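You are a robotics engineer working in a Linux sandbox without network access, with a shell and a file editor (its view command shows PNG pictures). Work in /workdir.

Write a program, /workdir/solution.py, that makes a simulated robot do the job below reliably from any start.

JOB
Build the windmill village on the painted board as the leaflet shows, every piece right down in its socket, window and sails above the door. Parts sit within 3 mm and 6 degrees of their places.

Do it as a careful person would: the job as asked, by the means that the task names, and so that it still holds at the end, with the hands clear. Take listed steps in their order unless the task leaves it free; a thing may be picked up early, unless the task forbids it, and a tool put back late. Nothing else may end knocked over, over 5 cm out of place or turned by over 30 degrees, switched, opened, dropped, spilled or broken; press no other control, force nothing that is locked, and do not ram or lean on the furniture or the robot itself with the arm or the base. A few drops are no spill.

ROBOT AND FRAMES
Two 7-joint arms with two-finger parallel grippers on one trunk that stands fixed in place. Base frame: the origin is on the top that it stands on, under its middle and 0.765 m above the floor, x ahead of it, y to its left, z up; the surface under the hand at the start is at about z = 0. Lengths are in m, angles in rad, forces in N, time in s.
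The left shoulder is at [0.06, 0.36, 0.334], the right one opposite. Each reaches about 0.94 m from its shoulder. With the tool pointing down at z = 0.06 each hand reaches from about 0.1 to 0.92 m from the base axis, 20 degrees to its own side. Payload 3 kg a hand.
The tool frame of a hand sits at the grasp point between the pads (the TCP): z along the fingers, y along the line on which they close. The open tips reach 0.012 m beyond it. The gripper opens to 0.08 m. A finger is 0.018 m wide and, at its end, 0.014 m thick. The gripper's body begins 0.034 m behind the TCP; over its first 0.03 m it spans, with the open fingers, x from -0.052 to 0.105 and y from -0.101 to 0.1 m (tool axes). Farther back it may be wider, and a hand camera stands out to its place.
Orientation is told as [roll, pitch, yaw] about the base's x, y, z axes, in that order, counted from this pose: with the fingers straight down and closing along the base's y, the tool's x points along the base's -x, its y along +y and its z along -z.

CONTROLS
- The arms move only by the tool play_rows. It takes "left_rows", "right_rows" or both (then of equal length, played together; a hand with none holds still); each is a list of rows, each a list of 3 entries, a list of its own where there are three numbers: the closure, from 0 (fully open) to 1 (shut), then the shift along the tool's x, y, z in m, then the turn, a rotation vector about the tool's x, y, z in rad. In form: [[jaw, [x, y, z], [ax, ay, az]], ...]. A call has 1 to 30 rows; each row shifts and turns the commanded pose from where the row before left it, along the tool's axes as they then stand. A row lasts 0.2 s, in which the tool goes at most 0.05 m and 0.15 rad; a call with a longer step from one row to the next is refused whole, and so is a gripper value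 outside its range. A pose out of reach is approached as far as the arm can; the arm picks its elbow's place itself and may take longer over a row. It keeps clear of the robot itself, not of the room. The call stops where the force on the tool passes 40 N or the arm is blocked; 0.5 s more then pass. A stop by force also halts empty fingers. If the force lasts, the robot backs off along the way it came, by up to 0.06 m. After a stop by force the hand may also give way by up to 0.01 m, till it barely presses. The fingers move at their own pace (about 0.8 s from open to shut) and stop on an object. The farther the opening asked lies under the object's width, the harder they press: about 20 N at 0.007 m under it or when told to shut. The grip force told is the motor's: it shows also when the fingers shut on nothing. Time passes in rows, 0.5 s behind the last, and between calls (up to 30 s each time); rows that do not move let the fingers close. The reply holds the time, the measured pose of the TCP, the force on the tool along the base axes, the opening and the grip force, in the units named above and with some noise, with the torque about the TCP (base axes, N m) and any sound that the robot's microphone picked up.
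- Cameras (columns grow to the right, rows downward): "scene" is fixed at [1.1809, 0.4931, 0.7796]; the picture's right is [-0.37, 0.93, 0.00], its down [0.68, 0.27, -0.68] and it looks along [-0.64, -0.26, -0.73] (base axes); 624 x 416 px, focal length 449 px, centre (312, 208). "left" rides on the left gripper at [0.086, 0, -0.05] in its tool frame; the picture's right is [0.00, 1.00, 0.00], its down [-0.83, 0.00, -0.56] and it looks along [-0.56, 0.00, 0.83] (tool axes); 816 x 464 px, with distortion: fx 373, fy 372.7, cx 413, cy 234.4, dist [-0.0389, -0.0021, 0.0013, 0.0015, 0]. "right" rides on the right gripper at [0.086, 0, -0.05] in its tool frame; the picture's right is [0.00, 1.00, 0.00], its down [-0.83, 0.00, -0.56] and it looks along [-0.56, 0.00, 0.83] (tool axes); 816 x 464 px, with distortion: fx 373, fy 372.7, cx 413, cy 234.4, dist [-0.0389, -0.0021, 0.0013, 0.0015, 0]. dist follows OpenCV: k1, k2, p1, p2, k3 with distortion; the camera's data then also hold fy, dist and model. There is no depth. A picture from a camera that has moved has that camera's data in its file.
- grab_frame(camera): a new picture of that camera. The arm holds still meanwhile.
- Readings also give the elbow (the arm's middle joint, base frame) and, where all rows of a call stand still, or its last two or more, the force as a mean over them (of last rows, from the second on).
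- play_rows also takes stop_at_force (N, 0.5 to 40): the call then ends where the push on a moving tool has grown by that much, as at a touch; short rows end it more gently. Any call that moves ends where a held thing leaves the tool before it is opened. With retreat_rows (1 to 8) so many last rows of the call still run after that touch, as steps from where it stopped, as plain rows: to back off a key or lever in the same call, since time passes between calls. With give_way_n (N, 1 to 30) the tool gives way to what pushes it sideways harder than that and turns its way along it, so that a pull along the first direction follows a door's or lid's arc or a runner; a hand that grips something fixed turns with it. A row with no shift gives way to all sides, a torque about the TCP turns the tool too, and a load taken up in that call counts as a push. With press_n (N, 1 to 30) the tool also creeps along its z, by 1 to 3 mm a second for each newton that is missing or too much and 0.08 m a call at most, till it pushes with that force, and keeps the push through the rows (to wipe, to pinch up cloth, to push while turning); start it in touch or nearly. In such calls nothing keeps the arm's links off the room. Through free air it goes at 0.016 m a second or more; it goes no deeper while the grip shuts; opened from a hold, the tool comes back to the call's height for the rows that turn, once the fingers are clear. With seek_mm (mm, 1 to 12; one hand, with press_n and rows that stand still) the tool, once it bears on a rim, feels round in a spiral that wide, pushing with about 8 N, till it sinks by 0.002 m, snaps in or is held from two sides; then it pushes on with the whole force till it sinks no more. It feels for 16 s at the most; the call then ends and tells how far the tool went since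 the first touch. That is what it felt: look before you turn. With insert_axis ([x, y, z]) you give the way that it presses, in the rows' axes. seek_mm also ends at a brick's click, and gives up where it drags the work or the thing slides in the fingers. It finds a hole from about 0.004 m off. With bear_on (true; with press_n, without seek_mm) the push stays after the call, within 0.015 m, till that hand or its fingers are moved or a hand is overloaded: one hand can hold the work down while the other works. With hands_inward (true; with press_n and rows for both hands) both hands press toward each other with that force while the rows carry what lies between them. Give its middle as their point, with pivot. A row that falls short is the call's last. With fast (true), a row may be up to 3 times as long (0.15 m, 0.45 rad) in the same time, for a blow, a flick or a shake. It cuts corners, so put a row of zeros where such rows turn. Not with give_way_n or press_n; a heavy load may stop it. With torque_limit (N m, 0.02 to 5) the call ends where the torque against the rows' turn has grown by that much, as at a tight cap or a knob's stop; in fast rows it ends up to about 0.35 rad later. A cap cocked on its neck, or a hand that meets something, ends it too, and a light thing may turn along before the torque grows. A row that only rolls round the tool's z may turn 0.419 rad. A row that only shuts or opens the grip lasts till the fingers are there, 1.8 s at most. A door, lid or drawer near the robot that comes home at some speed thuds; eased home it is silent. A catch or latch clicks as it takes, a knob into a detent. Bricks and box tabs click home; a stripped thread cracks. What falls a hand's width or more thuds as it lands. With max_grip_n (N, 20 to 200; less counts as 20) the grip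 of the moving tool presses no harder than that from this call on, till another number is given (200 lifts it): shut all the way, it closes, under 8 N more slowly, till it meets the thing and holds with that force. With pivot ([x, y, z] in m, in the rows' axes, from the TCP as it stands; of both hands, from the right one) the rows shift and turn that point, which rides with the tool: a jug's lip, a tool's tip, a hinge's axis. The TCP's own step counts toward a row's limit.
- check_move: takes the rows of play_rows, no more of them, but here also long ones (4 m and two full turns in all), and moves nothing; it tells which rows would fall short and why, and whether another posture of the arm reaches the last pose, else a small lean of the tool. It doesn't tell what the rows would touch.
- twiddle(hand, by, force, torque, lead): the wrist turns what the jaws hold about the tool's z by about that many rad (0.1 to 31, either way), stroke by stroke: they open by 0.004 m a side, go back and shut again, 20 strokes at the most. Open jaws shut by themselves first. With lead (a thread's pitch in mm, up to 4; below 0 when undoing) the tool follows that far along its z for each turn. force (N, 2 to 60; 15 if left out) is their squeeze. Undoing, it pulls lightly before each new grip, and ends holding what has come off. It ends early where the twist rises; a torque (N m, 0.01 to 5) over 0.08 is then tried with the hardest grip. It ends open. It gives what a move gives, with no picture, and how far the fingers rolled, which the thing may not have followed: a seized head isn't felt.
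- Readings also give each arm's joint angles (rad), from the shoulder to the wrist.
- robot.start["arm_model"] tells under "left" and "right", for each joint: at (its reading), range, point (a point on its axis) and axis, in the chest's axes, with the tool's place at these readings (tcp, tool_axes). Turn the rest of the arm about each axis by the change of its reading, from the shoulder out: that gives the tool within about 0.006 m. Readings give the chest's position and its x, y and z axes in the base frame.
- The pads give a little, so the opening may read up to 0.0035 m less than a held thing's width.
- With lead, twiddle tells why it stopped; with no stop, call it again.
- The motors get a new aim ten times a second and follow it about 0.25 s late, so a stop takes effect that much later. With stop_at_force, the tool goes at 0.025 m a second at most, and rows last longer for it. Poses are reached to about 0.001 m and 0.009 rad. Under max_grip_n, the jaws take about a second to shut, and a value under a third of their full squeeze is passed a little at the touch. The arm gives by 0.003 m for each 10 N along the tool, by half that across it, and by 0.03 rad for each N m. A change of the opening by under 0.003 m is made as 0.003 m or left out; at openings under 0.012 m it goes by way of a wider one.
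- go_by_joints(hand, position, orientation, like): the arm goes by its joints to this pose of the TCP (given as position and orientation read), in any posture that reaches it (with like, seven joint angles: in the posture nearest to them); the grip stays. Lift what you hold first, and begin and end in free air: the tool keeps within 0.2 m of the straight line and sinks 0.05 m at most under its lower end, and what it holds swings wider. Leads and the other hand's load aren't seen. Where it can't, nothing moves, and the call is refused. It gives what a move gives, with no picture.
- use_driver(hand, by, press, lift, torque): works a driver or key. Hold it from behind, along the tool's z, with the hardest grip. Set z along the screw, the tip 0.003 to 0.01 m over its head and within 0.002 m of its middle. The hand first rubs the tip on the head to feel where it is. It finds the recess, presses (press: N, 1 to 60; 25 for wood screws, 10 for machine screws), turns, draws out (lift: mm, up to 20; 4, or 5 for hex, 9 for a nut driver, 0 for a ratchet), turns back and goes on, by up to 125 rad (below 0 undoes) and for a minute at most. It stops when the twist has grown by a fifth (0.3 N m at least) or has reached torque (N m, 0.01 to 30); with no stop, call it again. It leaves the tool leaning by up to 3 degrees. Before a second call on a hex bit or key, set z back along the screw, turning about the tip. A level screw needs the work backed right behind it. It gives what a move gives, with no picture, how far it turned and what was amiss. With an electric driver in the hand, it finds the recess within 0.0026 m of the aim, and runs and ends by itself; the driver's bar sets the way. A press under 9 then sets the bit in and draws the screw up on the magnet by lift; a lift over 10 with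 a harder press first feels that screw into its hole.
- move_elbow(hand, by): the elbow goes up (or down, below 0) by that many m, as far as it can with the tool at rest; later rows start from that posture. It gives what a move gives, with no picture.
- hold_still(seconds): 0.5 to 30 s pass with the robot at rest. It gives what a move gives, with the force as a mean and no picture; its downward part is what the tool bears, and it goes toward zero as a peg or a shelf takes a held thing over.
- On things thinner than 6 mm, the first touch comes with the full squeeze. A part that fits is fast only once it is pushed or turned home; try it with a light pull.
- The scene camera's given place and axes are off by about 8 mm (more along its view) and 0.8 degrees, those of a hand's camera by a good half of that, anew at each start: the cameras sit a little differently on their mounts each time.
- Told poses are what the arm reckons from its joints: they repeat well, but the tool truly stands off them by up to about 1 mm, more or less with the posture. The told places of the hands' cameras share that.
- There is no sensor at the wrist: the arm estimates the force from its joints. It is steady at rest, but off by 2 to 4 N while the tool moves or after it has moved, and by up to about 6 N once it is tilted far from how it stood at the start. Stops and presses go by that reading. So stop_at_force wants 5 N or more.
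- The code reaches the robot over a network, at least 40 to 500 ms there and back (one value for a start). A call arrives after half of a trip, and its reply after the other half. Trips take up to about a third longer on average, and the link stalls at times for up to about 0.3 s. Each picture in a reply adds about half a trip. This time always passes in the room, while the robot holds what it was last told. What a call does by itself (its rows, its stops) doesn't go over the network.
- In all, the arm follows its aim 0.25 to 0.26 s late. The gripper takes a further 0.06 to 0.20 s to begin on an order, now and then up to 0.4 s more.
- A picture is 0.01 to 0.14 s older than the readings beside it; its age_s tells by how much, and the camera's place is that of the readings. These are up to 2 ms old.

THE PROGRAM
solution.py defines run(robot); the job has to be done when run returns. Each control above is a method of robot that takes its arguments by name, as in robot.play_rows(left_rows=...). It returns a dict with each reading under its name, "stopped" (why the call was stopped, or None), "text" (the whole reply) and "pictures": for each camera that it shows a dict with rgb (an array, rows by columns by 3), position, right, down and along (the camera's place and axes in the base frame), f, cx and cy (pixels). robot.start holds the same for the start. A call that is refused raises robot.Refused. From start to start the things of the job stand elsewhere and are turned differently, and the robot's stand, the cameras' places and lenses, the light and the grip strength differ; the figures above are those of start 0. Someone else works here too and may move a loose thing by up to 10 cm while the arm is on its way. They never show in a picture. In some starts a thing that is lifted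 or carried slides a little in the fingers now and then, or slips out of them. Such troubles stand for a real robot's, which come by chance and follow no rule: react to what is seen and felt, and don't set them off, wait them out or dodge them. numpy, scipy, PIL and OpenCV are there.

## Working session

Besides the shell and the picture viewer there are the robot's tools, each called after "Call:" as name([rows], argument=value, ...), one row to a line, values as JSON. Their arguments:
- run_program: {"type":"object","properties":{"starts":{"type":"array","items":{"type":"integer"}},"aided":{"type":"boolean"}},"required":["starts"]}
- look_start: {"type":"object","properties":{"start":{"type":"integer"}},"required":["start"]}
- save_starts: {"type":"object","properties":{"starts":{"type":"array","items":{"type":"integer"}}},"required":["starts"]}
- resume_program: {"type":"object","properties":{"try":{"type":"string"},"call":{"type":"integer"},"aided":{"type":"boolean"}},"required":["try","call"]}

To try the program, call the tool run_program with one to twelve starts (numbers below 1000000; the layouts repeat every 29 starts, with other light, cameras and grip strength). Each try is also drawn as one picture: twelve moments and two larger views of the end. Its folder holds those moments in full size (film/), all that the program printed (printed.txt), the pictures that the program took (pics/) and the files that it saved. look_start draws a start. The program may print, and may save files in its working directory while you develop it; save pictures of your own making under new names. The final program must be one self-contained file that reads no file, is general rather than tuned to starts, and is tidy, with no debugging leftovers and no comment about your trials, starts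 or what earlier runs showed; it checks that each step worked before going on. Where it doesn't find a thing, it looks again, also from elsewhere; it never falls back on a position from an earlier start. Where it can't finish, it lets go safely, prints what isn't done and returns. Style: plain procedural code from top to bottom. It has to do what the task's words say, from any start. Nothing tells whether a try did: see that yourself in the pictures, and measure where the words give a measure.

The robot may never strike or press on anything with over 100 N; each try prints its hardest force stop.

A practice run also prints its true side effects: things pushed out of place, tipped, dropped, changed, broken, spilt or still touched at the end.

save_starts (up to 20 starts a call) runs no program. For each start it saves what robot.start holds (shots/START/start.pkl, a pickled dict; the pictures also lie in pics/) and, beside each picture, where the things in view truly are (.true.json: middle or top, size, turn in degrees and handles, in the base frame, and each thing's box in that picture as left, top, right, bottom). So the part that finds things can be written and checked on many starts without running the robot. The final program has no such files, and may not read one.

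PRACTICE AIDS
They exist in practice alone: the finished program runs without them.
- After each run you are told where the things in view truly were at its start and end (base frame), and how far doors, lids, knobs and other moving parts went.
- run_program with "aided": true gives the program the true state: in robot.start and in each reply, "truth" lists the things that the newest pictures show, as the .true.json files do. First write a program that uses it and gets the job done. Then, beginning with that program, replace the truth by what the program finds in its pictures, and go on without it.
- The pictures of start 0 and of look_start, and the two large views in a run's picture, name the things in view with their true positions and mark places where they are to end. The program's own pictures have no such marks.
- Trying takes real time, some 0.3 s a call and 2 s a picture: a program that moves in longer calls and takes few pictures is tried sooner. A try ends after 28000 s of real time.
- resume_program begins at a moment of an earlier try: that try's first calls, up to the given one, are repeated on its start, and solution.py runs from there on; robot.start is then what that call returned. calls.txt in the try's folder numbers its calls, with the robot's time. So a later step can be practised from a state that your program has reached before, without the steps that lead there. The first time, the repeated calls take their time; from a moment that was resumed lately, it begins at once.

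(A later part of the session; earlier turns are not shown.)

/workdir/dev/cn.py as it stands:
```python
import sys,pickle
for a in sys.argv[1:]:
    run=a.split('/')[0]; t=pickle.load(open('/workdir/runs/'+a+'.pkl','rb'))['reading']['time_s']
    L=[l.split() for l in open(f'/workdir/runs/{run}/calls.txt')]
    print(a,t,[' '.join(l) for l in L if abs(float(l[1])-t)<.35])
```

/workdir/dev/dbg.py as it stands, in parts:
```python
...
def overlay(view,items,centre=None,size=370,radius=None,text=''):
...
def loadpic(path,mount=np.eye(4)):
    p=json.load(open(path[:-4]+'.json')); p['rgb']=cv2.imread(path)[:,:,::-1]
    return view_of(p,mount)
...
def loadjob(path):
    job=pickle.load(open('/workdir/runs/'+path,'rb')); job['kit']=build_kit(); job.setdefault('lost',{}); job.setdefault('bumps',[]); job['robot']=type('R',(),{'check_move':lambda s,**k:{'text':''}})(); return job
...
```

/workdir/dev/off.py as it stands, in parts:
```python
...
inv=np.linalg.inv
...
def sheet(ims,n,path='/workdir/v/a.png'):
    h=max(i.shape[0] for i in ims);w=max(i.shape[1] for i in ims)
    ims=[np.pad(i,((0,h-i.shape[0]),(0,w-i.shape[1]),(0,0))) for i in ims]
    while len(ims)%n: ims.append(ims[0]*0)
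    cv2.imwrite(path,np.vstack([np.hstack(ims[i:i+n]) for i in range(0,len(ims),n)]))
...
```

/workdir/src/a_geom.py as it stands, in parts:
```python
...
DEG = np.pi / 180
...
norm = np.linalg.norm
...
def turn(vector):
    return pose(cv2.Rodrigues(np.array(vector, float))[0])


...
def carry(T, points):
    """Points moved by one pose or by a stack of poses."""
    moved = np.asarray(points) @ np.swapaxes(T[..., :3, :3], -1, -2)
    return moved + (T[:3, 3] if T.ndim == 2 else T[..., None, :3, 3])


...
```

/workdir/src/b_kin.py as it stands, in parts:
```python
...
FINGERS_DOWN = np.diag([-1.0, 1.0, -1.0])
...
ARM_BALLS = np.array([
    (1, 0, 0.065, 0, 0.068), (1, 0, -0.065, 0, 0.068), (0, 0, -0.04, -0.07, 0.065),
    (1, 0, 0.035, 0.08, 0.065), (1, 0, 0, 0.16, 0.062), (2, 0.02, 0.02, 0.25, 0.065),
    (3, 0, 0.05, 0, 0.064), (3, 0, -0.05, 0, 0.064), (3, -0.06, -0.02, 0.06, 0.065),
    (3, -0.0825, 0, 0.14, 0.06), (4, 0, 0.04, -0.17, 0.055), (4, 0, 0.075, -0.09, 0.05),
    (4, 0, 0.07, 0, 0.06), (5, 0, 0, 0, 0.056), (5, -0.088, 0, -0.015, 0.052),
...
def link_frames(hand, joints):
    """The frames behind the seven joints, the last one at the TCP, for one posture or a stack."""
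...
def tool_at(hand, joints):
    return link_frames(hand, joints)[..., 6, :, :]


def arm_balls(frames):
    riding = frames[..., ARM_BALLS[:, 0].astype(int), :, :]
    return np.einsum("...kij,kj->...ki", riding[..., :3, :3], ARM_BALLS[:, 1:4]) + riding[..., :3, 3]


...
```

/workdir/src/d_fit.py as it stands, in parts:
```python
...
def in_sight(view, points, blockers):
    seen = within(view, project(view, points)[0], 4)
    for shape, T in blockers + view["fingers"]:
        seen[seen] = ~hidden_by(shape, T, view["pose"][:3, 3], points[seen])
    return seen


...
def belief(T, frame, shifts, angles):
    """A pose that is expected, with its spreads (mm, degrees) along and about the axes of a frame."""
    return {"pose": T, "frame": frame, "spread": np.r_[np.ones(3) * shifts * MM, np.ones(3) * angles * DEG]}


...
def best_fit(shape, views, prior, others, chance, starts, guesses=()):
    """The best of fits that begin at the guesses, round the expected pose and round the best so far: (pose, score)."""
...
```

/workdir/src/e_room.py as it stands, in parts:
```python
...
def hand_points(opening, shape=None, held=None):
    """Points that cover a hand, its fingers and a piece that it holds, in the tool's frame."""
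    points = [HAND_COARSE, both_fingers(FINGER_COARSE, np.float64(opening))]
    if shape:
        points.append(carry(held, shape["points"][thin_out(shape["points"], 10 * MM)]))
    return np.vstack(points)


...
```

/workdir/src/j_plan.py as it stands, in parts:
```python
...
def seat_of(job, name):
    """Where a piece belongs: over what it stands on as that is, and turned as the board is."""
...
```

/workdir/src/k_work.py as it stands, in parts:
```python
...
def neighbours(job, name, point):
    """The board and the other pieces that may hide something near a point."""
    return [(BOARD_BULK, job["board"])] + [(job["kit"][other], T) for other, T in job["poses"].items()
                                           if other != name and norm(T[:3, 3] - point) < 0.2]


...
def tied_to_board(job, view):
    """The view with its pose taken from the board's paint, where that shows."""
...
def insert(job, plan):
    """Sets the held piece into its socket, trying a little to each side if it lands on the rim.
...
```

```bash
cd /workdir; cat > dev/t14.py <<'E'
import sys; sys.path.insert(0,'/workdir/dev')
from dbg import *
run='025_start109';job=loadjob(run+'/job738.pkl');S=np.loadtxt(f'/workdir/runs/{run}/swings.txt')
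P=carry(job['poses']['sail cross'],job['kit']['sail cross']['points']);tree=cKDTree(P);print(len(P),P.min(0),P.max(0))
for r in S[(S[:,0]>=795)&(S[:,0]<=800)]:
    q=np.linspace(r[2:9],r[16:23],12);fr=link_frames('left',q)
    d=tree.query(arm_balls(fr))[0]-ARM_BALLS[:,4];h=tree.query(carry(fr[:,6],hand_points(.075)))[0]
    print(r[0],'balls',(d.min(1)*1000).round(),d.argmin(1),'hand',(h.min(1)*1000).round())
E
python3 dev/t14.py; awk '$1+0>=860 && $1+0<=878' runs/025_start109/calls.txt | cut -c1-140; python3 - <<'E'
import cv2,numpy as np
a=[cv2.imread('/workdir/runs/025_start109/pics/%d_left.png'%k) for k in (867,877)]
cv2.imwrite('/workdir/v/a.png',np.hstack(a))
E
ls runs/025_start109/pics | grep -E '^8[67].*png'
```

```text
11137 [0.53 0.15 0.07] [0.66 0.2  0.2 ]
795.0 balls [126. 126. 127. 128. 129. 130. 131. 133. 134. 135. 135. 135.] [16 16 16 16 16 16 16 16 16 16 16 16] hand [25. 22. 21. 19. 19. 19. 19. 19. 20. 22. 23. 25.]
796.0 balls [135. 141. 148. 153. 158. 163. 169. 174. 180. 186. 192. 199.] [16 16 16 16 16 16 16 16 16 16 16 16] hand [25. 29. 34. 39. 44. 51. 57. 63. 69. 76. 83. 90.]
799.0 balls [197. 198. 201. 206. 208. 213. 219. 226. 233. 237. 242. 248.] [16 16 16 16 16 16 16 16 12 12 12 12] hand [ 89.  85.  85.  91.  94.  97. 103. 114. 128. 145. 158. 170.]
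800.0 balls [248. 232. 217. 203. 189. 177. 167. 156. 147. 138. 133. 131.] [12 12 12 12 12 12 12 16 16 16 16 16] hand [170. 151. 135. 114.  93.  79.  73.  61.  55.  57.  52.  48.]
860 1163.0 s play_rows
861 1163.9 s play_rows
862 1164.8 s play_rows
863 1166.0 s hold_still
864 1166.3 s grab_frame
865 1167.5 s play_rows
866 1168.5 s play_rows
867 1169.4 s play_rows
868 1170.3 s play_rows
869 1171.5 s hold_still
870 1171.8 s grab_frame
871 1173.6 s play_rows
872 1175.3 s play_rows
873 1176.9 s go_by_joints
874 1178.1 s hold_still
875 1178.3 s grab_frame
876 1180.8 s go_by_joints
877 1182.8 s go_by_joints
878 1184.0 s hold_still
861_left.png
867_left.png
871_left.png
877_left.png
```

```bash
cd /workdir; sed -i 's/(S\[:,0\]>=795)&(S\[:,0\]<=800)/(S[:,0]>=801)\&(S[:,0]<=812)/' dev/t14.py; python3 dev/t14.py;  awk '$1>=801 && $1<=812' runs/025_start109/swings.txt; python3 - <<'E'
import cv2,numpy as np
a=[cv2.imread('/workdir/runs/025_start109/pics/%d_left.png'%k) for k in (867,871)]
cv2.imwrite('/workdir/v/a.png',np.hstack(a))
E
```

```text
11137 [0.53 0.15 0.07] [0.66 0.2  0.2 ]
804.0 balls [131. 129. 129. 131. 133. 137. 142. 148. 155. 161. 167. 175.] [16 16 16 16 16 16 16 16 16 16 16 16] hand [48. 47. 47. 41. 34. 33. 34. 37. 43. 49. 57. 67.]
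805.0 balls [175. 168. 162. 155. 148. 142. 135. 129. 122. 116. 110. 104.] [16 16 16 16 16 16 16 16 16 16 16 16] hand [67. 63. 59. 54. 49. 44. 40. 37. 35. 32. 27. 23.]
804 0 0.012 0.318 0.072 2.386 2.011 0.593 -0.471 -0.059 0.284 0.092 2.067 0.846 0.862 -1.499 -0.066 0.286 0.099 2.065 0.841 0.86 -1.499 2.7
805 0 -0.066 0.286 0.099 2.065 0.841 0.86 -1.499 0.11 0.33 0.06 2.104 0.541 0.719 -1.818 0.089 0.328 0.08 2.107 0.527 0.714 -1.812 1.4
```

View /workdir/v/a.png

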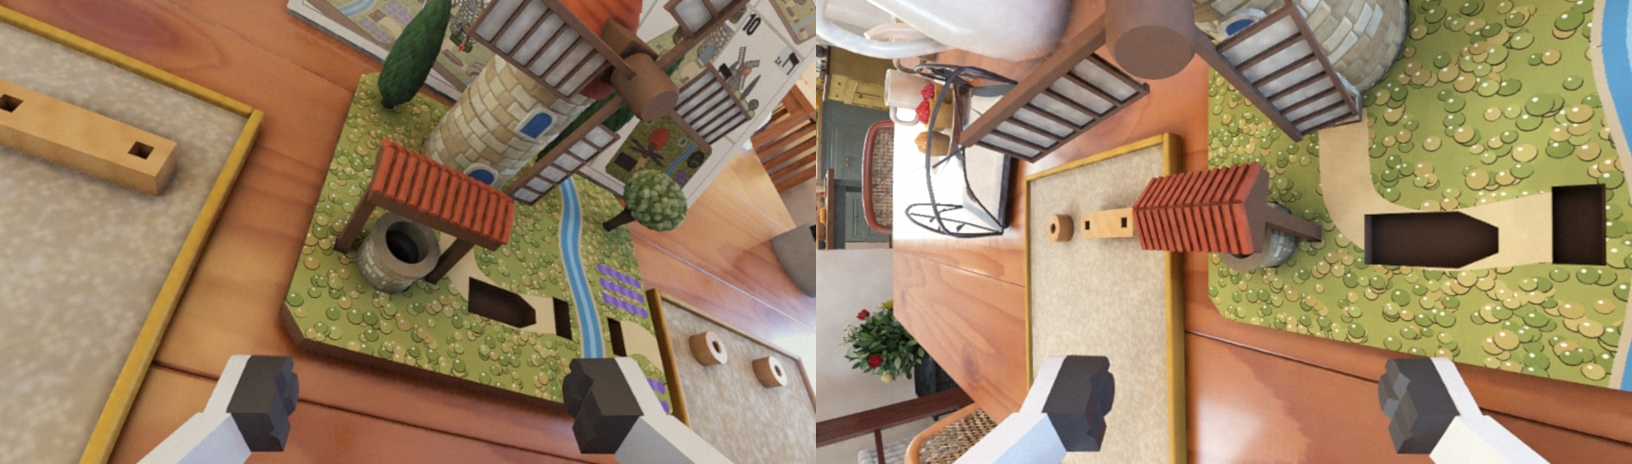

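```bash
cd /workdir; cat > dev/t15.py <<'E'
"""t15.py RUN jobN lo hi : which lean of the well roof each picture supports"""
import sys; sys.path.insert(0,'/workdir/dev')
from dbg import *
run=sys.argv[1];job=loadjob(f'{run}/job{sys.argv[2]}.pkl');name='well roof';sh=job['kit'][name];seat=seat_of(job,name)
fs=sorted((int(f.split('/')[-1].split('_')[0]),f) for f in glob.glob(f'/workdir/runs/{run}/pics/*.png'))
out=[]
for k,f in fs:
    if not int(sys.argv[3])<=k<=int(sys.argv[4]): continue
    hand=f.split('_')[-1][:-4];v=loadpic(f,job['mount'][hand]);v['gain']=job['gain'][hand];v['tool']=np.eye(4)
    if not in_sight(v,carry(seat,sh['points'][:50]),[]).mean()>.7 or norm(v['pose'][:3,3]-seat[:3,3])>.4: continue
    v=tied_to_board(job,v);s=[]
    for a in (-9,0,9):
        T=seat@turn(X*a*DEG);s.append(best_fit(sh,[v],belief(T,T,.7,.7),neighbours(job,name,T[:3,3]),job['chance'],1)[1])
    if max(s)>.55: out.append('%d:%s'%(k,'-0+'[np.argmax(s)] if np.sort(s)[2]-np.sort(s)[1]>.05 else '?'))
print(' '.join(out))
E
python3 dev/t15.py 025_start109 866 930 1300; grep -n "==" runs/025_start107/log.txt | sed -n 9,12p;  awk '/== stone bridge/{p=1} p' runs/025_start107/log.txt | cut -c1-150 | head -9; python3 dev/t15.py 025_start107 1195 1180 1800
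```

```text
932:0 936:0 984:0 1022:- 1027:- 1087:- 1090:- 1093:- 1096:- 1100:- 1103:- 1106:- 1109:- 1112:- 1115:- 1118:- 1121:- 1124:- 1127:- 1141:- 1162:- 1166:- 1169:- 1172:- 1175:- 1181:- 1185:- 1188:- 1192:- 1197:- 1202:- 1206:- 1210:- 1214:- 1219:- 1226:- 1230:- 1234:- 1242:- 1246:- 1249:- 1252:- 1255:- 1259:- 1262:- 1265:- 1268:- 1271:- 1274:- 1277:- 1280:- 1284:- 1287:- 1290:- 1293:- 1296:-
72:1528 c952 == well roof
86:1889 c1141 == stone bridge
92:1990 c1195 == donkey
118:2944 c1508 == tower foot
1889 c1141 == stone bridge
1905 c1150  look l stone bridge True 0.76 2 mid [808.6 161.8  24.6] tilt 0  
1906 c1150   plan l stone bridge w 60 at [-0.   0.8 24.9] tilts 8 7
1965 c1182    touch [ 0.  -0.4  1.3]
1970 c1184    release at -0.2 -0.6 1.0 0.2 0.1 -180.0
1990 c1195  look r stone bridge True 0.77 2 mid [628.5 -91.7  26.7] tilt 0  err 0.7 0.9 0.5
1990 c1195 == donkey
2012 c1207  look l donkey True 0.75 3 mid [761.2  59.1  36.9] tilt 0  
2047 c1207   plan l rest [484.7 113.7] t0 w 23 at [-2.8  0.  37. ] tilts 0 0
1183:0 1189:0 1192:0 1199:0 1205:0 1211:0 1215:0 1221:0 1225:0 1278:- 1615:- 1618:- 1621:- 1625:- 1632:- 1636:- 1644:- 1648:- 1660:- 1663:- 1668:- 1684:? 1747:+ 1750:+ 1754:+ 1758:+ 1761:+ 1764:+ 1768:+ 1773:+ 1781:+ 1784:+ 1797:0
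```

```bash
cd /workdir; cat > dev/t16.py <<'E'
"""t16.py RUN jobN lo hi name: overlay of the seat pose of a piece on pictures"""
import sys; sys.path.insert(0,'/workdir/dev')
from dbg import *
ims=[]
for run,j,lo,hi in (('025_start109',866,995,1022),('025_start107',1195,1240,1278)):
    job=loadjob(f'{run}/job{j}.pkl');name='well roof';sh=job['kit'][name];seat=seat_of(job,name)
    fs=sorted((int(f.split('/')[-1].split('_')[0]),f) for f in glob.glob(f'/workdir/runs/{run}/pics/*.png'))
    for k,f in fs:
        if not lo<=k<=hi: continue
        hand=f.split('_')[-1][:-4];v=loadpic(f,job['mount'][hand]);v['gain']=job['gain'][hand];v['tool']=np.eye(4)
        if not in_sight(v,carry(seat,sh['points'][:50]),[]).mean()>.1: continue
        w=tied_to_board(job,v);d=(w['pose']@inv(v['pose'])@seat-seat)[:3,3]*1000
        ims.append(overlay(w,[(sh,seat)],size=300,text='%d %s'%(k,d.round(1))))
sheet(ims,5)
E
python3 dev/t16.py; grep -n "def sheet" -A6 dev/off.py
```

```text
44:def sheet(ims,n,path='/workdir/v/a.png'):
45-    h=max(i.shape[0] for i in ims);w=max(i.shape[1] for i in ims)
46-    ims=[np.pad(i,((0,h-i.shape[0]),(0,w-i.shape[1]),(0,0))) for i in ims]
47-    while len(ims)%n: ims.append(ims[0]*0)
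48-    cv2.imwrite(path,np.vstack([np.hstack(ims[i:i+n]) for i in range(0,len(ims),n)]))
49-def Rz(a): return Rot.from_euler('z',a,degrees=True).as_matrix()
50-def Rx(a): return Rot.from_euler('x',a,degrees=True).as_matrix()
```

View /workdir/v/a.png

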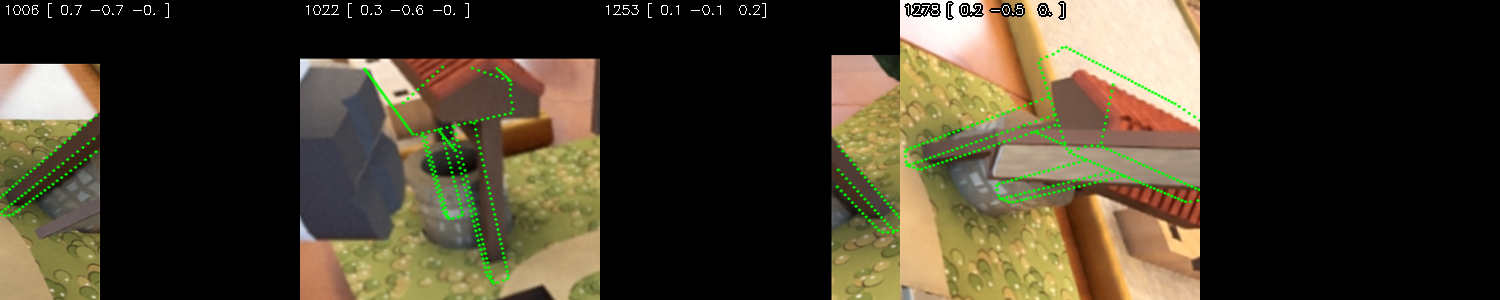

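```bash
cd /workdir; for r in 021_start33 024_start34 024_start35 024_start37 024_start51 025_start88 025_start107 025_start109; do echo $r $(grep "plan . stone bridge" runs/$r/log.txt | tail -1 | cut -d' ' -f8-) "|" $(awk '/plan . stone bridge/{p=1} p&&/touch|release/{print; if(/release/) exit}' runs/$r/log.txt | cut -c14-); done; grep -h "plan . donkey" runs/02[145]*/log.txt | cut -c12-
```

```text
021_start33 bridge w 24 at [-0. -2.2 33.2] tilts 15 15 | touch [509.3 402.8 21.6] touch [-0.5 -0.3 1.2] release at -0.5 0.1 0.7 -0.2 0.9 -0.0
024_start34 bridge w 24 at [ 0. 0. 25.] tilts 8 8 | touch [-0.4 0.4 1.2] release at -0.2 0.2 1.0 0.0 0.1 -0.4
024_start35 bridge w 24 at [ 0. 0. 25.] tilts 8 7 | touch [ 0. -0.5 1.4] release at -0.1 -0.5 1.4 0.4 -0.3 -180.0
024_start37 bridge w 60 at [ 0. -2.2 27.2] tilts 15 15 | touch [-0.4 0.1 1. ] release at -0.3 0.2 1.0 0.2 0.2 -0.1
024_start51 bridge w 24 at [ 0. 0. 31.] tilts 0 0 | touch [ 0. -0.1 1.2] release at -0.0 -0.2 1.4 0.1 0.3 0.3
025_start88 bridge w 60 at [-0. 1.6 24.8] tilts 18 15 | touch [-0.6 -0.1 0.8] release at 0.3 0.7 0.7 -0.0 0.3 -179.7
025_start107 bridge w 60 at [-0. 0.8 24.9] tilts 8 7 | touch [ 0. -0.4 1.3] release at -0.2 -0.6 1.0 0.2 0.1 -180.0
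025_start109 bridge w 60 at [ 0. 0.8 24.9] tilts 7 7 | touch [-0.1 -0. 1.7] release at -0.1 -1.9 3.6 0.1 -8.6 -179.6
  plan l donkey w 49 at [ 5.  -8.2 40.2] tilts 75 75
  plan l donkey w 49 at [ 5.  -7.9 41.3] tilts 68 68
 plan l donkey w 23 at [-2.8  0.  37. ] tilts 0 0
 plan l donkey w 23 at [-2.8  0.  40. ] tilts 0 0
 plan l donkey w 23 at [-2.8 -0.  40. ] tilts 0 0
 plan l donkey w 23 at [-1.7  0.  39.8] tilts 23 23
  plan l donkey w 49 at [ 5.  -7.9 41.3] tilts 68 67
 plan l donkey w 49 at [ 5.  -5.5 42.3] tilts 68 68
  plan l donkey w 49 at [ 5.  -5.5 42.3] tilts 68 68
 plan l donkey w 49 at [ 5.  -7.9 41.3] tilts 67 68
```

```bash
cd /workdir; ls runs/025_start109/film; sed -n 816,828p runs/025_start109/calls.txt; cat > dev/t14.py <<'E'
import sys; sys.path.insert(0,'/workdir/dev')
from dbg import *
run='025_start109';job=loadjob(run+'/job738.pkl');S=np.loadtxt(f'/workdir/runs/{run}/swings.txt')
P=carry(job['poses']['sail cross'],job['kit']['sail cross']['points']);tree=cKDTree(P);H=hand_points(.075)
for r in S[(S[:,0]>=804)&(S[:,0]<=805)]:
    q=np.linspace(r[2:9],r[16:23],7);fr=link_frames('left',q)
    for T in fr[:,6]:
        h,i=tree.query(carry(T,H));print(r[0],(h.min()*1000).round(),H[h.argmin()]*1000,P[i[h.argmin()]]*1000,carry(T,H[h.argmin()])*1000)
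# durations
L=[l.split() for l in open(f'/workdir/runs/{run}/calls.txt') if l[0].isdigit()]
d=np.array([float(b[1])-float(a[1]) for a,b in zip(L,L[1:]) if b[3]=='go_by_joints' and a[3]=='go_by_joints'])
k=np.flatnonzero(np.diff(S[:,0])==1)+1
m=abs(S[k,16:23]-S[k,2:9]);o=np.argsort(m.max(1));print(np.c_[m.max(1),m.argmax(1),S[k,-1]][o][::6].T)
E
python3 dev/t14.py
```

```text
00_0s.png
01_77s.png
02_133s.png
03_269s.png
04_467s.png
05_792s.png
06_978s.png
07_1338s.png
08_1649s.png
09_2246s.png
10_2625s.png
11_2946s.png
816 1109.0 s play_rows
817 1111.7 s go_by_joints
818 1113.1 s go_by_joints
819 1113.3 s check_move
820 1114.5 s hold_still
821 1114.7 s grab_frame
822 1115.8 s play_rows
823 1120.1 s play_rows
824 1121.1 s play_rows
825 1122.0 s play_rows
826 1122.9 s play_rows
827 1123.9 s play_rows
828 1125.1 s hold_still
804.0 48.0 [ 96.5 -18.  -56.5] [543.86 180.89 185.93] [528.62 226.21 193.54]
804.0 47.0 [  9.  -37.5  12. ] [602.68 198.37 139.03] [623.32 239.91 149.02]
804.0 36.0 [  9. -52.  12.] [635.26 182.28 173.63] [632.5  217.48 180.57]
804.0 33.0 [  0. -52.  12.] [645.76 180.98 184.31] [635.71 209.77 197.46]
804.0 39.0 [ -9. -52.  12.] [646.91 180.9  184.96] [635.78 206.23 212.35]
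804.0 51.0 [ -9.  -37.5  12. ] [646.91 180.9  184.96] [634.43 220.52 213.92]
804.0 67.0 [ -9.  -37.5  12. ] [646.91 180.9  184.96] [629.12 233.71 221.74]
805.0 67.0 [ -9.  -37.5  12. ] [646.91 180.9  184.96] [629.12 233.71 221.74]
805.0 60.0 [ -9.  -37.5  12. ] [642.48 181.35 181.15] [622.04 229.38 209.9 ]
805.0 51.0 [ -9. -52.  12.] [580.29 180.   179.61] [602.12 220.2  201.1 ]
805.0 42.0 [ -9. -52.  12.] [584.95 180.53 174.88] [595.42 217.89 189.79]
805.0 36.0 [ -9. -52.  12.] [586.6  180.77 173.18] [589.37 215.97 179.15]
805.0 31.0 [ -9.  -37.5  12. ] [596.46 197.8  143.15] [598.44 215.77 168.72]
805.0 23.0 [ -9.  -37.5  12. ] [596.46 197.8  143.15] [593.89 212.79 159.95]
[[0.05 0.17 0.27 0.35 0.44 0.54 0.6  0.69 0.74 0.87 1.02 1.13 1.22 1.27 1.43 1.58 1.94 2.13]
 [0.   1.   0.   6.   6.   6.   6.   3.   4.   4.   6.   6.   6.   6.   6.   4.   6.   6.  ]
 [1.2  1.3  1.3  1.4  1.6  1.6  1.9  2.1  2.   2.1  2.3  2.5  2.6  2.7  2.8  3.   3.5  3.8 ]]
```

```bash
cd /workdir; cat src/a_geom.py src/b_kin.py > solution.py; cat >> solution.py <<'E'
def go(robot,q):
    T=tool_at('left',np.array(q));a=Rotation.from_matrix(T[:3,:3]@FINGERS_DOWN).as_euler('xyz')
    return robot.go_by_joints(hand='left',position=T[:3,3].tolist(),orientation=a.tolist(),like=list(q))
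def run(robot):
    print(robot.start['left_joint angles'],robot.start['left_width'])
    for q in ([-0.059,0.284,0.092,2.067,0.846,0.862,-1.499],[0.11,0.33,0.06,2.104,0.541,0.719,-1.818]):
        r=go(robot,q);print(r['text'][:90].replace('\n',' '),'...',r['text'][-150:].replace('\n',' '));robot.grab_frame(camera='left')
E
```

```text
(no output)
```

Call:
resume_program(try="025_start109", call=816)

```text
start 109: the program ran to its end; ended at 1114 s after 4 calls; force stops 0; side effects: none; picture: runs/026_start109/film.png
truly, at the start (base frame, m): painted village board middle [0.549, 0.183, 0.01], turned -180.0 degrees; mill tower foot middle [0.634, 0.37, 0.03], turned -85.0 degrees; mill tower top middle [0.769, 0.31, 0.033], turned 124.0 degrees; well roof middle [0.789, 0.427, 0.021], turned 156.0 degrees; mill roof middle [0.519, 0.414, 0.026], turned -108.0 degrees; sail cross middle [0.28, 0.42, 0.03], turned -28.0 degrees; tall cypress middle [0.35, 0.208, 0.071], turned 179.0 degrees; stone well middle [0.859, 0.274, 0.024], turned 168.0 degrees; stone bridge middle [0.177, 0.3, 0.02], turned -180.0 degrees; little olive tree middle [0.276, 0.15, 0.034], turned 149.0 degrees; clay donkey middle [0.168, 0.415, 0.021], turned -85.0 degrees; short cypress middle [0.831, 0.367, 0.02], turned 88.0 degrees; windmill leaflet middle [0.526, -0.039, 0.133], turned 177.0 degrees; flower bunch middle [0.926, -0.019, 0.254], turned 90.0 degrees; village piece tray middle [0.282, 0.319, 0.014], turned 179.0 degrees; flower jug middle [0.946, -0.001, 0.101], turned 40.0 degrees
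truly, at the end (base frame, m): painted village board middle [0.549, 0.183, 0.01], turned -180.0 degrees; mill tower foot middle [0.594, 0.149, 0.04], turned -180.0 degrees; mill tower top middle [0.593, 0.144, 0.087], turned -177.0 degrees; well roof middle [0.632, 0.226, 0.045], turned 0.0 degrees; mill roof middle [0.592, 0.148, 0.13], turned -167.0 degrees; sail cross middle [0.584, 0.178, 0.133], turned -160.0 degrees; tall cypress middle [0.527, 0.115, 0.073], turned 32.0 degrees; stone well middle [0.632, 0.231, 0.026], turned 95.0 degrees; stone bridge middle [0.177, 0.3, 0.02], turned -180.0 degrees; little olive tree middle [0.454, 0.133, 0.044], turned 149.0 degrees; clay donkey middle [0.167, 0.415, 0.021], turned -85.0 degrees; short cypress middle [0.652, 0.117, 0.053], turned -55.0 degrees; village piece tray middle [0.833, 0.314, 0.012], turned -179.0 degrees; windmill leaflet middle [0.526, -0.039, 0.133], turned 177.0 degrees; flower jug middle [0.946, -0.001, 0.101], turned 40.0 degrees; village piece tray middle [0.282, 0.319, 0.014], turned 179.0 degrees
[0.012, 0.318, 0.072, 2.386, 2.011, 0.593, -0.471] 0.0701
time_s: 1111.5 left_position: [0.6536, 0.2652, 0.2172] left_orientation: [-0.333, -0.562,  ... ight_elbow: [-0.0361, -0.2051, 0.605] chest position: [-0.0002, 0.0001, 0.3339] chest axes: [[1.0, -0.0001, 0.0], [0.0001, 1.0, 0.0], [0.0, 0.0, 1.0]]
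time_s: 1113.2 left_position: [0.6318, 0.2241, 0.1683] left_orientation: [0.003, -0.37, -1 ... ight_elbow: [-0.0361, -0.2051, 0.605] chest position: [-0.0002, 0.0001, 0.3339] chest axes: [[1.0, -0.0001, 0.0], [0.0001, 1.0, 0.0], [0.0, 0.0, 1.0]]
```

```bash
cd /workdir; ls runs/026_start109/film runs/026_start109/pics; python3 - <<'E'
import cv2,numpy as np,glob
a=[cv2.imread(f) for f in sorted(glob.glob('/workdir/runs/026_start109/pics/*left.png'))]
b=[cv2.imread(f) for f in sorted(glob.glob('/workdir/runs/026_start109/film/*.png'))];print(len(a),len(b),b[0].shape)
a=[cv2.resize(x,(500,284)) for x in a[-2:]]+[cv2.resize(x,(500,284)) for x in b[-4:]]
cv2.imwrite('/workdir/v/a.png',np.vstack([np.hstack(a[:3]),np.hstack(a[3:])]))
E
```

```text
runs/026_start109/film:
00_0s.png
01_41s.png
02_77s.png
03_115s.png
04_171s.png
05_236s.png
06_373s.png
07_519s.png
08_714s.png
09_834s.png
10_978s.png
11_1114s.png

runs/026_start109/pics:
875_left.json
875_left.png
877_left.json
877_left.png
2 12 (400, 640, 3)
```

View /workdir/v/a.png

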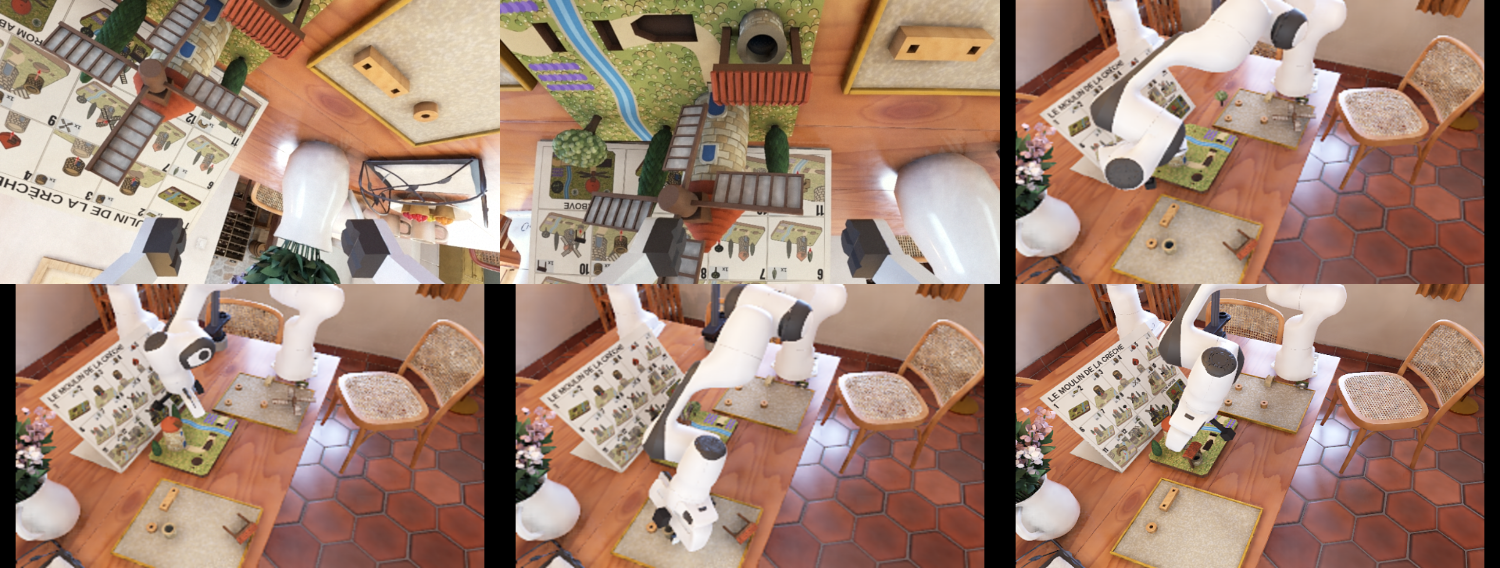

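```bash
cd /workdir; cat src/a_geom.py src/b_kin.py > solution.py; cat >> solution.py <<'E'
def go(robot,q):
    T=tool_at('left',np.array(q));a=Rotation.from_matrix(T[:3,:3]@FINGERS_DOWN).as_euler('xyz')
    return robot.go_by_joints(hand='left',position=T[:3,3].tolist(),orientation=a.tolist(),like=list(q))
def run(robot):
    for q in np.linspace(robot.start['left_joint angles'],[-0.059,0.284,0.092,2.067,0.846,0.862,-1.499],7)[1:]:
        r=go(robot,q);robot.grab_frame(camera='left')
E
```

```text
(no output)
```

Call:
resume_program(try="025_start109", call=816)

```text
start 109: the program ran to its end; ended at 1119 s after 12 calls; force stops 0; side effects: none; picture: runs/027_start109/film.png
truly, at the start (base frame, m): painted village board middle [0.549, 0.183, 0.01], turned -180.0 degrees; mill tower foot middle [0.634, 0.37, 0.03], turned -85.0 degrees; mill tower top middle [0.769, 0.31, 0.033], turned 124.0 degrees; well roof middle [0.789, 0.427, 0.021], turned 156.0 degrees; mill roof middle [0.519, 0.414, 0.026], turned -108.0 degrees; sail cross middle [0.28, 0.42, 0.03], turned -28.0 degrees; tall cypress middle [0.35, 0.208, 0.071], turned 179.0 degrees; stone well middle [0.859, 0.274, 0.024], turned 168.0 degrees; stone bridge middle [0.177, 0.3, 0.02], turned -180.0 degrees; little olive tree middle [0.276, 0.15, 0.034], turned 149.0 degrees; clay donkey middle [0.168, 0.415, 0.021], turned -85.0 degrees; short cypress middle [0.831, 0.367, 0.02], turned 88.0 degrees; windmill leaflet middle [0.526, -0.039, 0.133], turned 177.0 degrees; flower bunch middle [0.926, -0.019, 0.254], turned 90.0 degrees; village piece tray middle [0.282, 0.319, 0.014], turned 179.0 degrees; flower jug middle [0.946, -0.001, 0.101], turned 40.0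 degrees
truly, at the end (base frame, m): painted village board middle [0.549, 0.183, 0.01], turned -180.0 degrees; mill tower foot middle [0.594, 0.149, 0.04], turned -180.0 degrees; mill tower top middle [0.593, 0.144, 0.087], turned -177.0 degrees; well roof middle [0.632, 0.226, 0.045], turned 0.0 degrees; mill roof middle [0.592, 0.148, 0.13], turned -167.0 degrees; sail cross middle [0.584, 0.178, 0.133], turned -160.0 degrees; tall cypress middle [0.527, 0.115, 0.073], turned 32.0 degrees; stone well middle [0.632, 0.231, 0.026], turned 95.0 degrees; little olive tree middle [0.454, 0.133, 0.044], turned 149.0 degrees; clay donkey middle [0.167, 0.415, 0.021], turned -85.0 degrees; short cypress middle [0.652, 0.117, 0.053], turned -55.0 degrees; village piece tray middle [0.833, 0.314, 0.012], turned -179.0 degrees; windmill leaflet middle [0.526, -0.039, 0.133], turned 177.0 degrees; flower bunch middle [0.926, -0.019, 0.254], turned 90.0 degrees; flower jug middle [0.946, -0.001, 0.101], turned 40.0 degrees; village piece tray middle [0.282, 0.319, 0.014], turned 179.0 degrees
```

```bash
cd /workdir; cat > dev/t16.py <<'E'
"""t16.py RUN jobN lo hi name [n]: overlay of the believed pose of a piece on pictures"""
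import sys; sys.path.insert(0,'/workdir/dev')
from dbg import *
run,j,lo,hi,name=sys.argv[1:6];ims=[]
job=loadjob(f'{run}/job{j}.pkl');sh=job['kit'][name];seat=job['poses'][name]
fs=sorted((int(f.split('/')[-1].split('_')[0]),f) for f in glob.glob(f'/workdir/runs/{run}/pics/*.png'))
for k,f in fs:
    if not int(lo)<=k<=int(hi): continue
    hand=f.split('_')[-1][:-4];v=loadpic(f,job['mount'][hand]);v['gain']=job['gain'][hand];v['tool']=np.eye(4)
    if in_sight(v,carry(seat,sh['points'][:50]),[]).mean()>.1: ims.append(overlay(v,[(sh,seat)],size=280,text='%d'%k))
n=int(sys.argv[6]) if len(sys.argv)>6 else 15
sheet([ims[i] for i in np.unique(np.linspace(0,len(ims)-1,n).astype(int))],5)
E
python3 dev/t16.py 025_start109 738 748 872 'sail cross' 20
```

```text
(no output)
```

View /workdir/v/a.png

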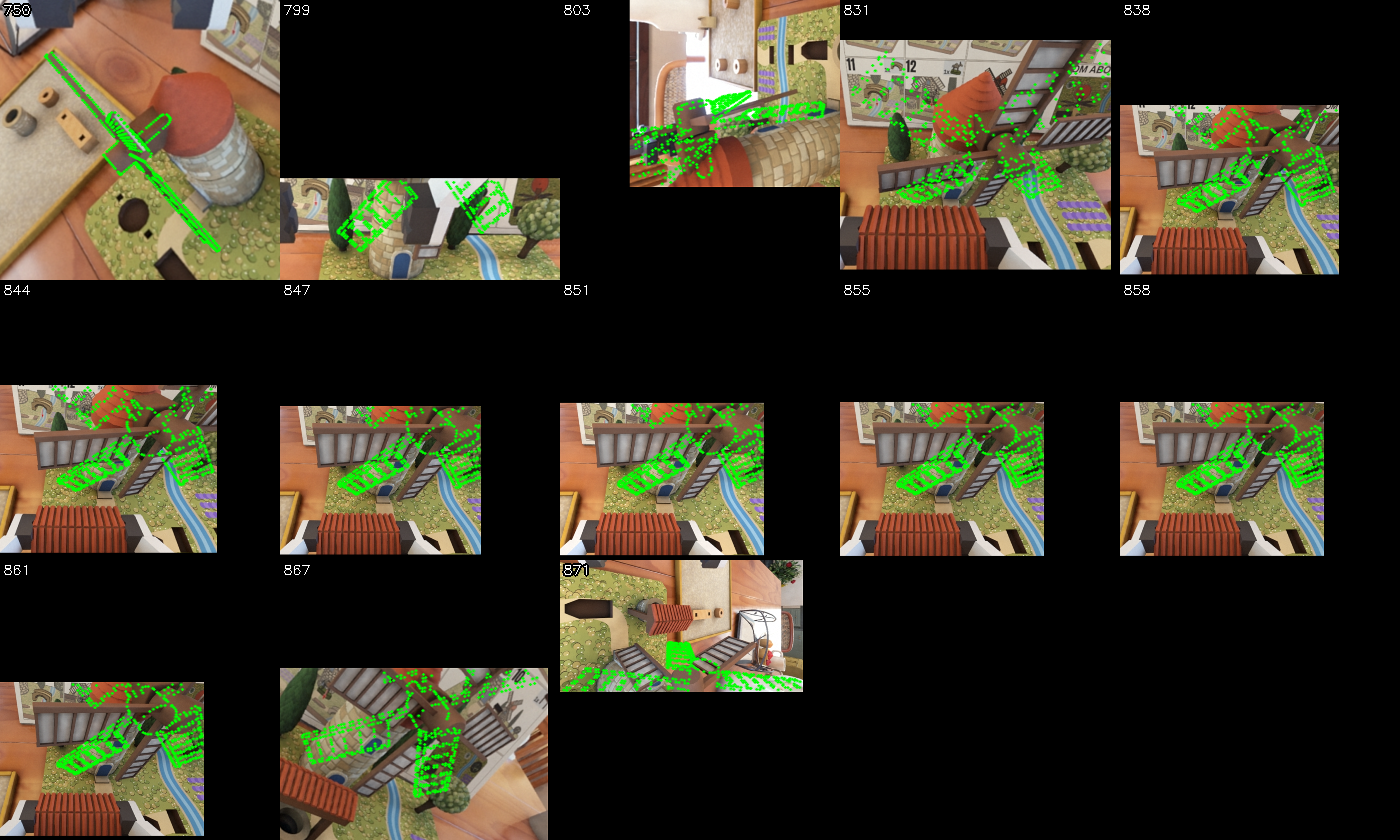

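```bash
cd /workdir; python3 - <<'E'
import glob,cv2,numpy as np
fs=sorted((int(f.split('/')[-1].split('_')[0]),f) for f in glob.glob('/workdir/runs/025_start109/pics/*.png'))
fs=[x for x in fs if 751<=x[0]<=803]
fs=[fs[i] for i in np.unique(np.linspace(0,len(fs)-1,12).astype(int))]
W,H=350,199
ims=[cv2.putText(cv2.resize(cv2.imread(f),(W,H),interpolation=cv2.INTER_AREA),str(k),(3,15),0,.5,(0,255,0),2) for k,f in fs]
while len(ims)%4: ims.append(ims[0]*0)
cv2.imwrite('/workdir/v/a.png',np.vstack([np.hstack(ims[i:i+4]) for i in range(0,len(ims),4)]))
E
cat > dev/t14.py <<'E'
import sys; sys.path.insert(0,'/workdir/dev')
from dbg import *
run='025_start109';job=loadjob(run+'/job738.pkl');S=np.loadtxt(f'/workdir/runs/{run}/swings.txt')
P=carry(job['poses']['sail cross'],job['kit']['sail cross']['points']);tree=cKDTree(P);H=hand_points(.04)
for r in S[(S[:,0]>=687)&(S[:,0]<=733)]:
    q=np.linspace(r[2:9],r[16:23],40);fr=link_frames('left',q)
    h,i=tree.query(carry(fr[:,6],H));a,b=np.unravel_index(h.argmin(),h.shape)
    d=tree.query(arm_balls(fr))[0]-ARM_BALLS[:,4]
    if h.min()<.05: print(r[0],a,(h.min()*1000).round(),H[b]*1000,P[i[a,b]]*1000,carry(fr[a,6],H[b])*1000,'balls',d.min(),r[16:23])
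E
python3 dev/t14.py
```

```text
687.0 30 17.0 [  21. -103.  -58.] [663.23 179.08 169.8 ] [674.81 167.37 175.06] balls 0.08407302006656558 [ 0.2   0.84 -0.04  1.43 -0.53  0.56 -0.59]
688.0 39 37.0 [  14.  -96. -150.] [663.29 180.34 169.7 ] [696.35 197.46 173.18] balls 0.05235436858076275 [ 0.21  0.94 -0.07  1.4  -0.55  0.5  -0.55]
691.0 0 37.0 [  14.  -96. -150.] [663.29 180.34 169.7 ] [696.05 197.62 172.84] balls 0.05211520011833635 [ 0.27  1.06 -0.15  1.09 -0.27  0.9   1.41]
712.0 39 15.0 [-52. -17. -46.] [602.84 199.2  132.18] [609.23 212.57 133.95] balls 0.07034112310241633 [-0.11  0.6   0.24  1.98  0.58  0.75 -2.19]
731.0 0 17.0 [-52. -17. -46.] [603.59 198.23 137.13] [610.84 213.63 139.17] balls 0.06977646312605909 [ 0.11  0.4   0.04  2.1   0.13  0.62 -1.54]
```

View /workdir/v/a.png

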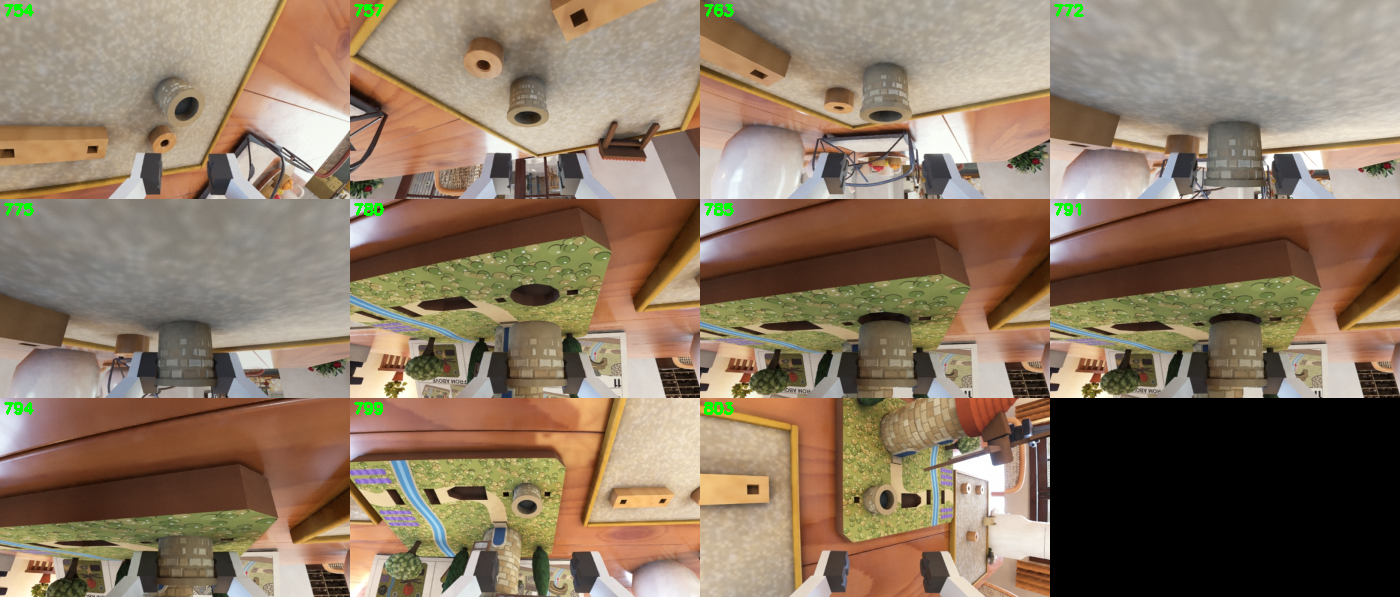

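```bash
cd /workdir; python3 dev/cn.py 025_start109/job687; awk '$1>=687 && $1<=688' runs/025_start109/swings.txt; cat src/a_geom.py src/b_kin.py > solution.py; cat >> solution.py <<'E'
def go(robot,q):
    T=tool_at('left',np.array(q));a=Rotation.from_matrix(T[:3,:3]@FINGERS_DOWN).as_euler('xyz')
    return robot.go_by_joints(hand='left',position=T[:3,3].tolist(),orientation=a.tolist(),like=list(q))
N=8
def run(robot):
    S=np.loadtxt('/workdir/runs/025_start109/swings.txt');r=S[S[:,0]==687][0]
    for q in np.linspace(robot.start['left_joint angles'],r[9:16],N+1)[1:]: go(robot,q)
    robot.grab_frame(camera='scene')
E
```

```text
025_start109/job687 949.7 ['696 949.7 s hold_still', '697 950.0 s grab_frame']
687 0 0.398 0.093 0.138 2.22 -0.627 0.946 0.295 0.204 0.843 -0.054 1.429 -0.521 0.557 -0.59 0.195 0.845 -0.042 1.428 -0.531 0.557 -0.586 4.1
688 0 0.195 0.845 -0.042 1.428 -0.531 0.557 -0.586 0.194 0.939 -0.049 1.391 -0.573 0.507 -0.534 0.208 0.937 -0.066 1.395 -0.548 0.497 -0.545 1.1
```

Call:
resume_program(try="025_start109", call=697)

```text
start 109: the program ran to its end; ended at 960 s after 9 calls; force stops 0; side effects: none; picture: runs/028_start109/film.png
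truly, at the start (base frame, m): painted village board middle [0.549, 0.183, 0.01], turned -180.0 degrees; mill tower foot middle [0.634, 0.37, 0.03], turned -85.0 degrees; mill tower top middle [0.769, 0.31, 0.033], turned 124.0 degrees; well roof middle [0.789, 0.427, 0.021], turned 156.0 degrees; mill roof middle [0.519, 0.414, 0.026], turned -108.0 degrees; sail cross middle [0.28, 0.42, 0.03], turned -28.0 degrees; tall cypress middle [0.35, 0.208, 0.071], turned 179.0 degrees; stone well middle [0.859, 0.274, 0.024], turned 168.0 degrees; stone bridge middle [0.177, 0.3, 0.02], turned -180.0 degrees; little olive tree middle [0.276, 0.15, 0.034], turned 149.0 degrees; clay donkey middle [0.168, 0.415, 0.021], turned -85.0 degrees; short cypress middle [0.831, 0.367, 0.02], turned 88.0 degrees; windmill leaflet middle [0.526, -0.039, 0.133], turned 177.0 degrees; flower bunch middle [0.926, -0.019, 0.254], turned 90.0 degrees; village piece tray middle [0.282, 0.319, 0.014], turned 179.0 degrees; flower jug middle [0.946, -0.001, 0.101], turned 40.0 degrees
truly, at the end (base frame, m): painted village board middle [0.549, 0.183, 0.01], turned -180.0 degrees; mill tower foot middle [0.594, 0.149, 0.04], turned -180.0 degrees; mill tower top middle [0.595, 0.144, 0.087], turned 180.0 degrees; well roof middle [0.789, 0.427, 0.021], turned 156.0 degrees; mill roof middle [0.595, 0.146, 0.13], turned 180.0 degrees; sail cross middle [0.596, 0.178, 0.133], turned 180.0 degrees; tall cypress middle [0.527, 0.115, 0.073], turned 32.0 degrees; stone well middle [0.859, 0.274, 0.024], turned 168.0 degrees; stone bridge middle [0.177, 0.3, 0.02], turned -180.0 degrees; little olive tree middle [0.454, 0.133, 0.044], turned 149.0 degrees; clay donkey middle [0.167, 0.415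, 0.021], turned -85.0 degrees; short cypress middle [0.652, 0.117, 0.053], turned -55.0 degrees; village piece tray middle [0.833, 0.314, 0.012], turned -179.0 degrees; flower jug middle [0.946, -0.001, 0.101], turned 40.0 degrees; wire napkin holder middle [1.095, 0.12, 0.046], turned 76.0 degrees; white napkin middle [1.095, 0.12, 0.013], its own corners [[1.15, 0.027, 0.012], [1.152, 0.033, 0.013], [1.147, 0.033, 0.014], [1.145, 0.032, 0.015]], 27% lying open
```

```bash
cd /workdir; sed -i 's/^N=8/N=1/' solution.py
```

```text
(no output)
```

Call:
resume_program(try="025_start109", call=697)

```text
start 109: the program ran to its end; ended at 953 s after 2 calls; force stops 0; side effects: none; picture: runs/029_start109/film.png
truly, at the start (base frame, m): painted village board middle [0.549, 0.183, 0.01], turned -180.0 degrees; mill tower foot middle [0.634, 0.37, 0.03], turned -85.0 degrees; mill tower top middle [0.769, 0.31, 0.033], turned 124.0 degrees; well roof middle [0.789, 0.427, 0.021], turned 156.0 degrees; mill roof middle [0.519, 0.414, 0.026], turned -108.0 degrees; sail cross middle [0.28, 0.42, 0.03], turned -28.0 degrees; tall cypress middle [0.35, 0.208, 0.071], turned 179.0 degrees; stone well middle [0.859, 0.274, 0.024], turned 168.0 degrees; stone bridge middle [0.177, 0.3, 0.02], turned -180.0 degrees; little olive tree middle [0.276, 0.15, 0.034], turned 149.0 degrees; clay donkey middle [0.168, 0.415, 0.021], turned -85.0 degrees; short cypress middle [0.831, 0.367, 0.02], turned 88.0 degrees; windmill leaflet middle [0.526, -0.039, 0.133], turned 177.0 degrees; flower bunch middle [0.926, -0.019, 0.254], turned 90.0 degrees; village piece tray middle [0.282, 0.319, 0.014], turned 179.0 degrees; flower jug middle [0.946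, -0.001, 0.101], turned 40.0 degrees
truly, at the end (base frame, m): painted village board middle [0.549, 0.183, 0.01], turned -180.0 degrees; mill tower foot middle [0.594, 0.149, 0.04], turned -180.0 degrees; mill tower top middle [0.595, 0.144, 0.087], turned 180.0 degrees; well roof middle [0.789, 0.427, 0.021], turned 156.0 degrees; mill roof middle [0.595, 0.146, 0.13], turned 180.0 degrees; sail cross middle [0.596, 0.178, 0.133], turned 180.0 degrees; tall cypress middle [0.527, 0.115, 0.073], turned 32.0 degrees; stone well middle [0.859, 0.274, 0.024], turned 168.0 degrees; stone bridge middle [0.177, 0.3, 0.02], turned -180.0 degrees; little olive tree middle [0.454, 0.133, 0.044], turned 149.0 degrees; clay donkey middle [0.167, 0.415, 0.021], turned -85.0 degrees; short cypress middle [0.652, 0.117, 0.053], turned -55.0 degrees; village piece tray middle [0.833, 0.314, 0.012], turned -179.0 degrees; flower jug middle [0.946, -0.001, 0.101], turned 40.0 degrees; wire napkin holder middle [1.095, 0.12, 0.046], turned 76.0 degrees; white napkin middle [1.095, 0.12, 0.013], its own corners [[1.15, 0.027, 0.012], [1.152, 0.033, 0.013], [1.147, 0.033, 0.014], [1.145, 0.032, 0.015]], 27% lying open
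```

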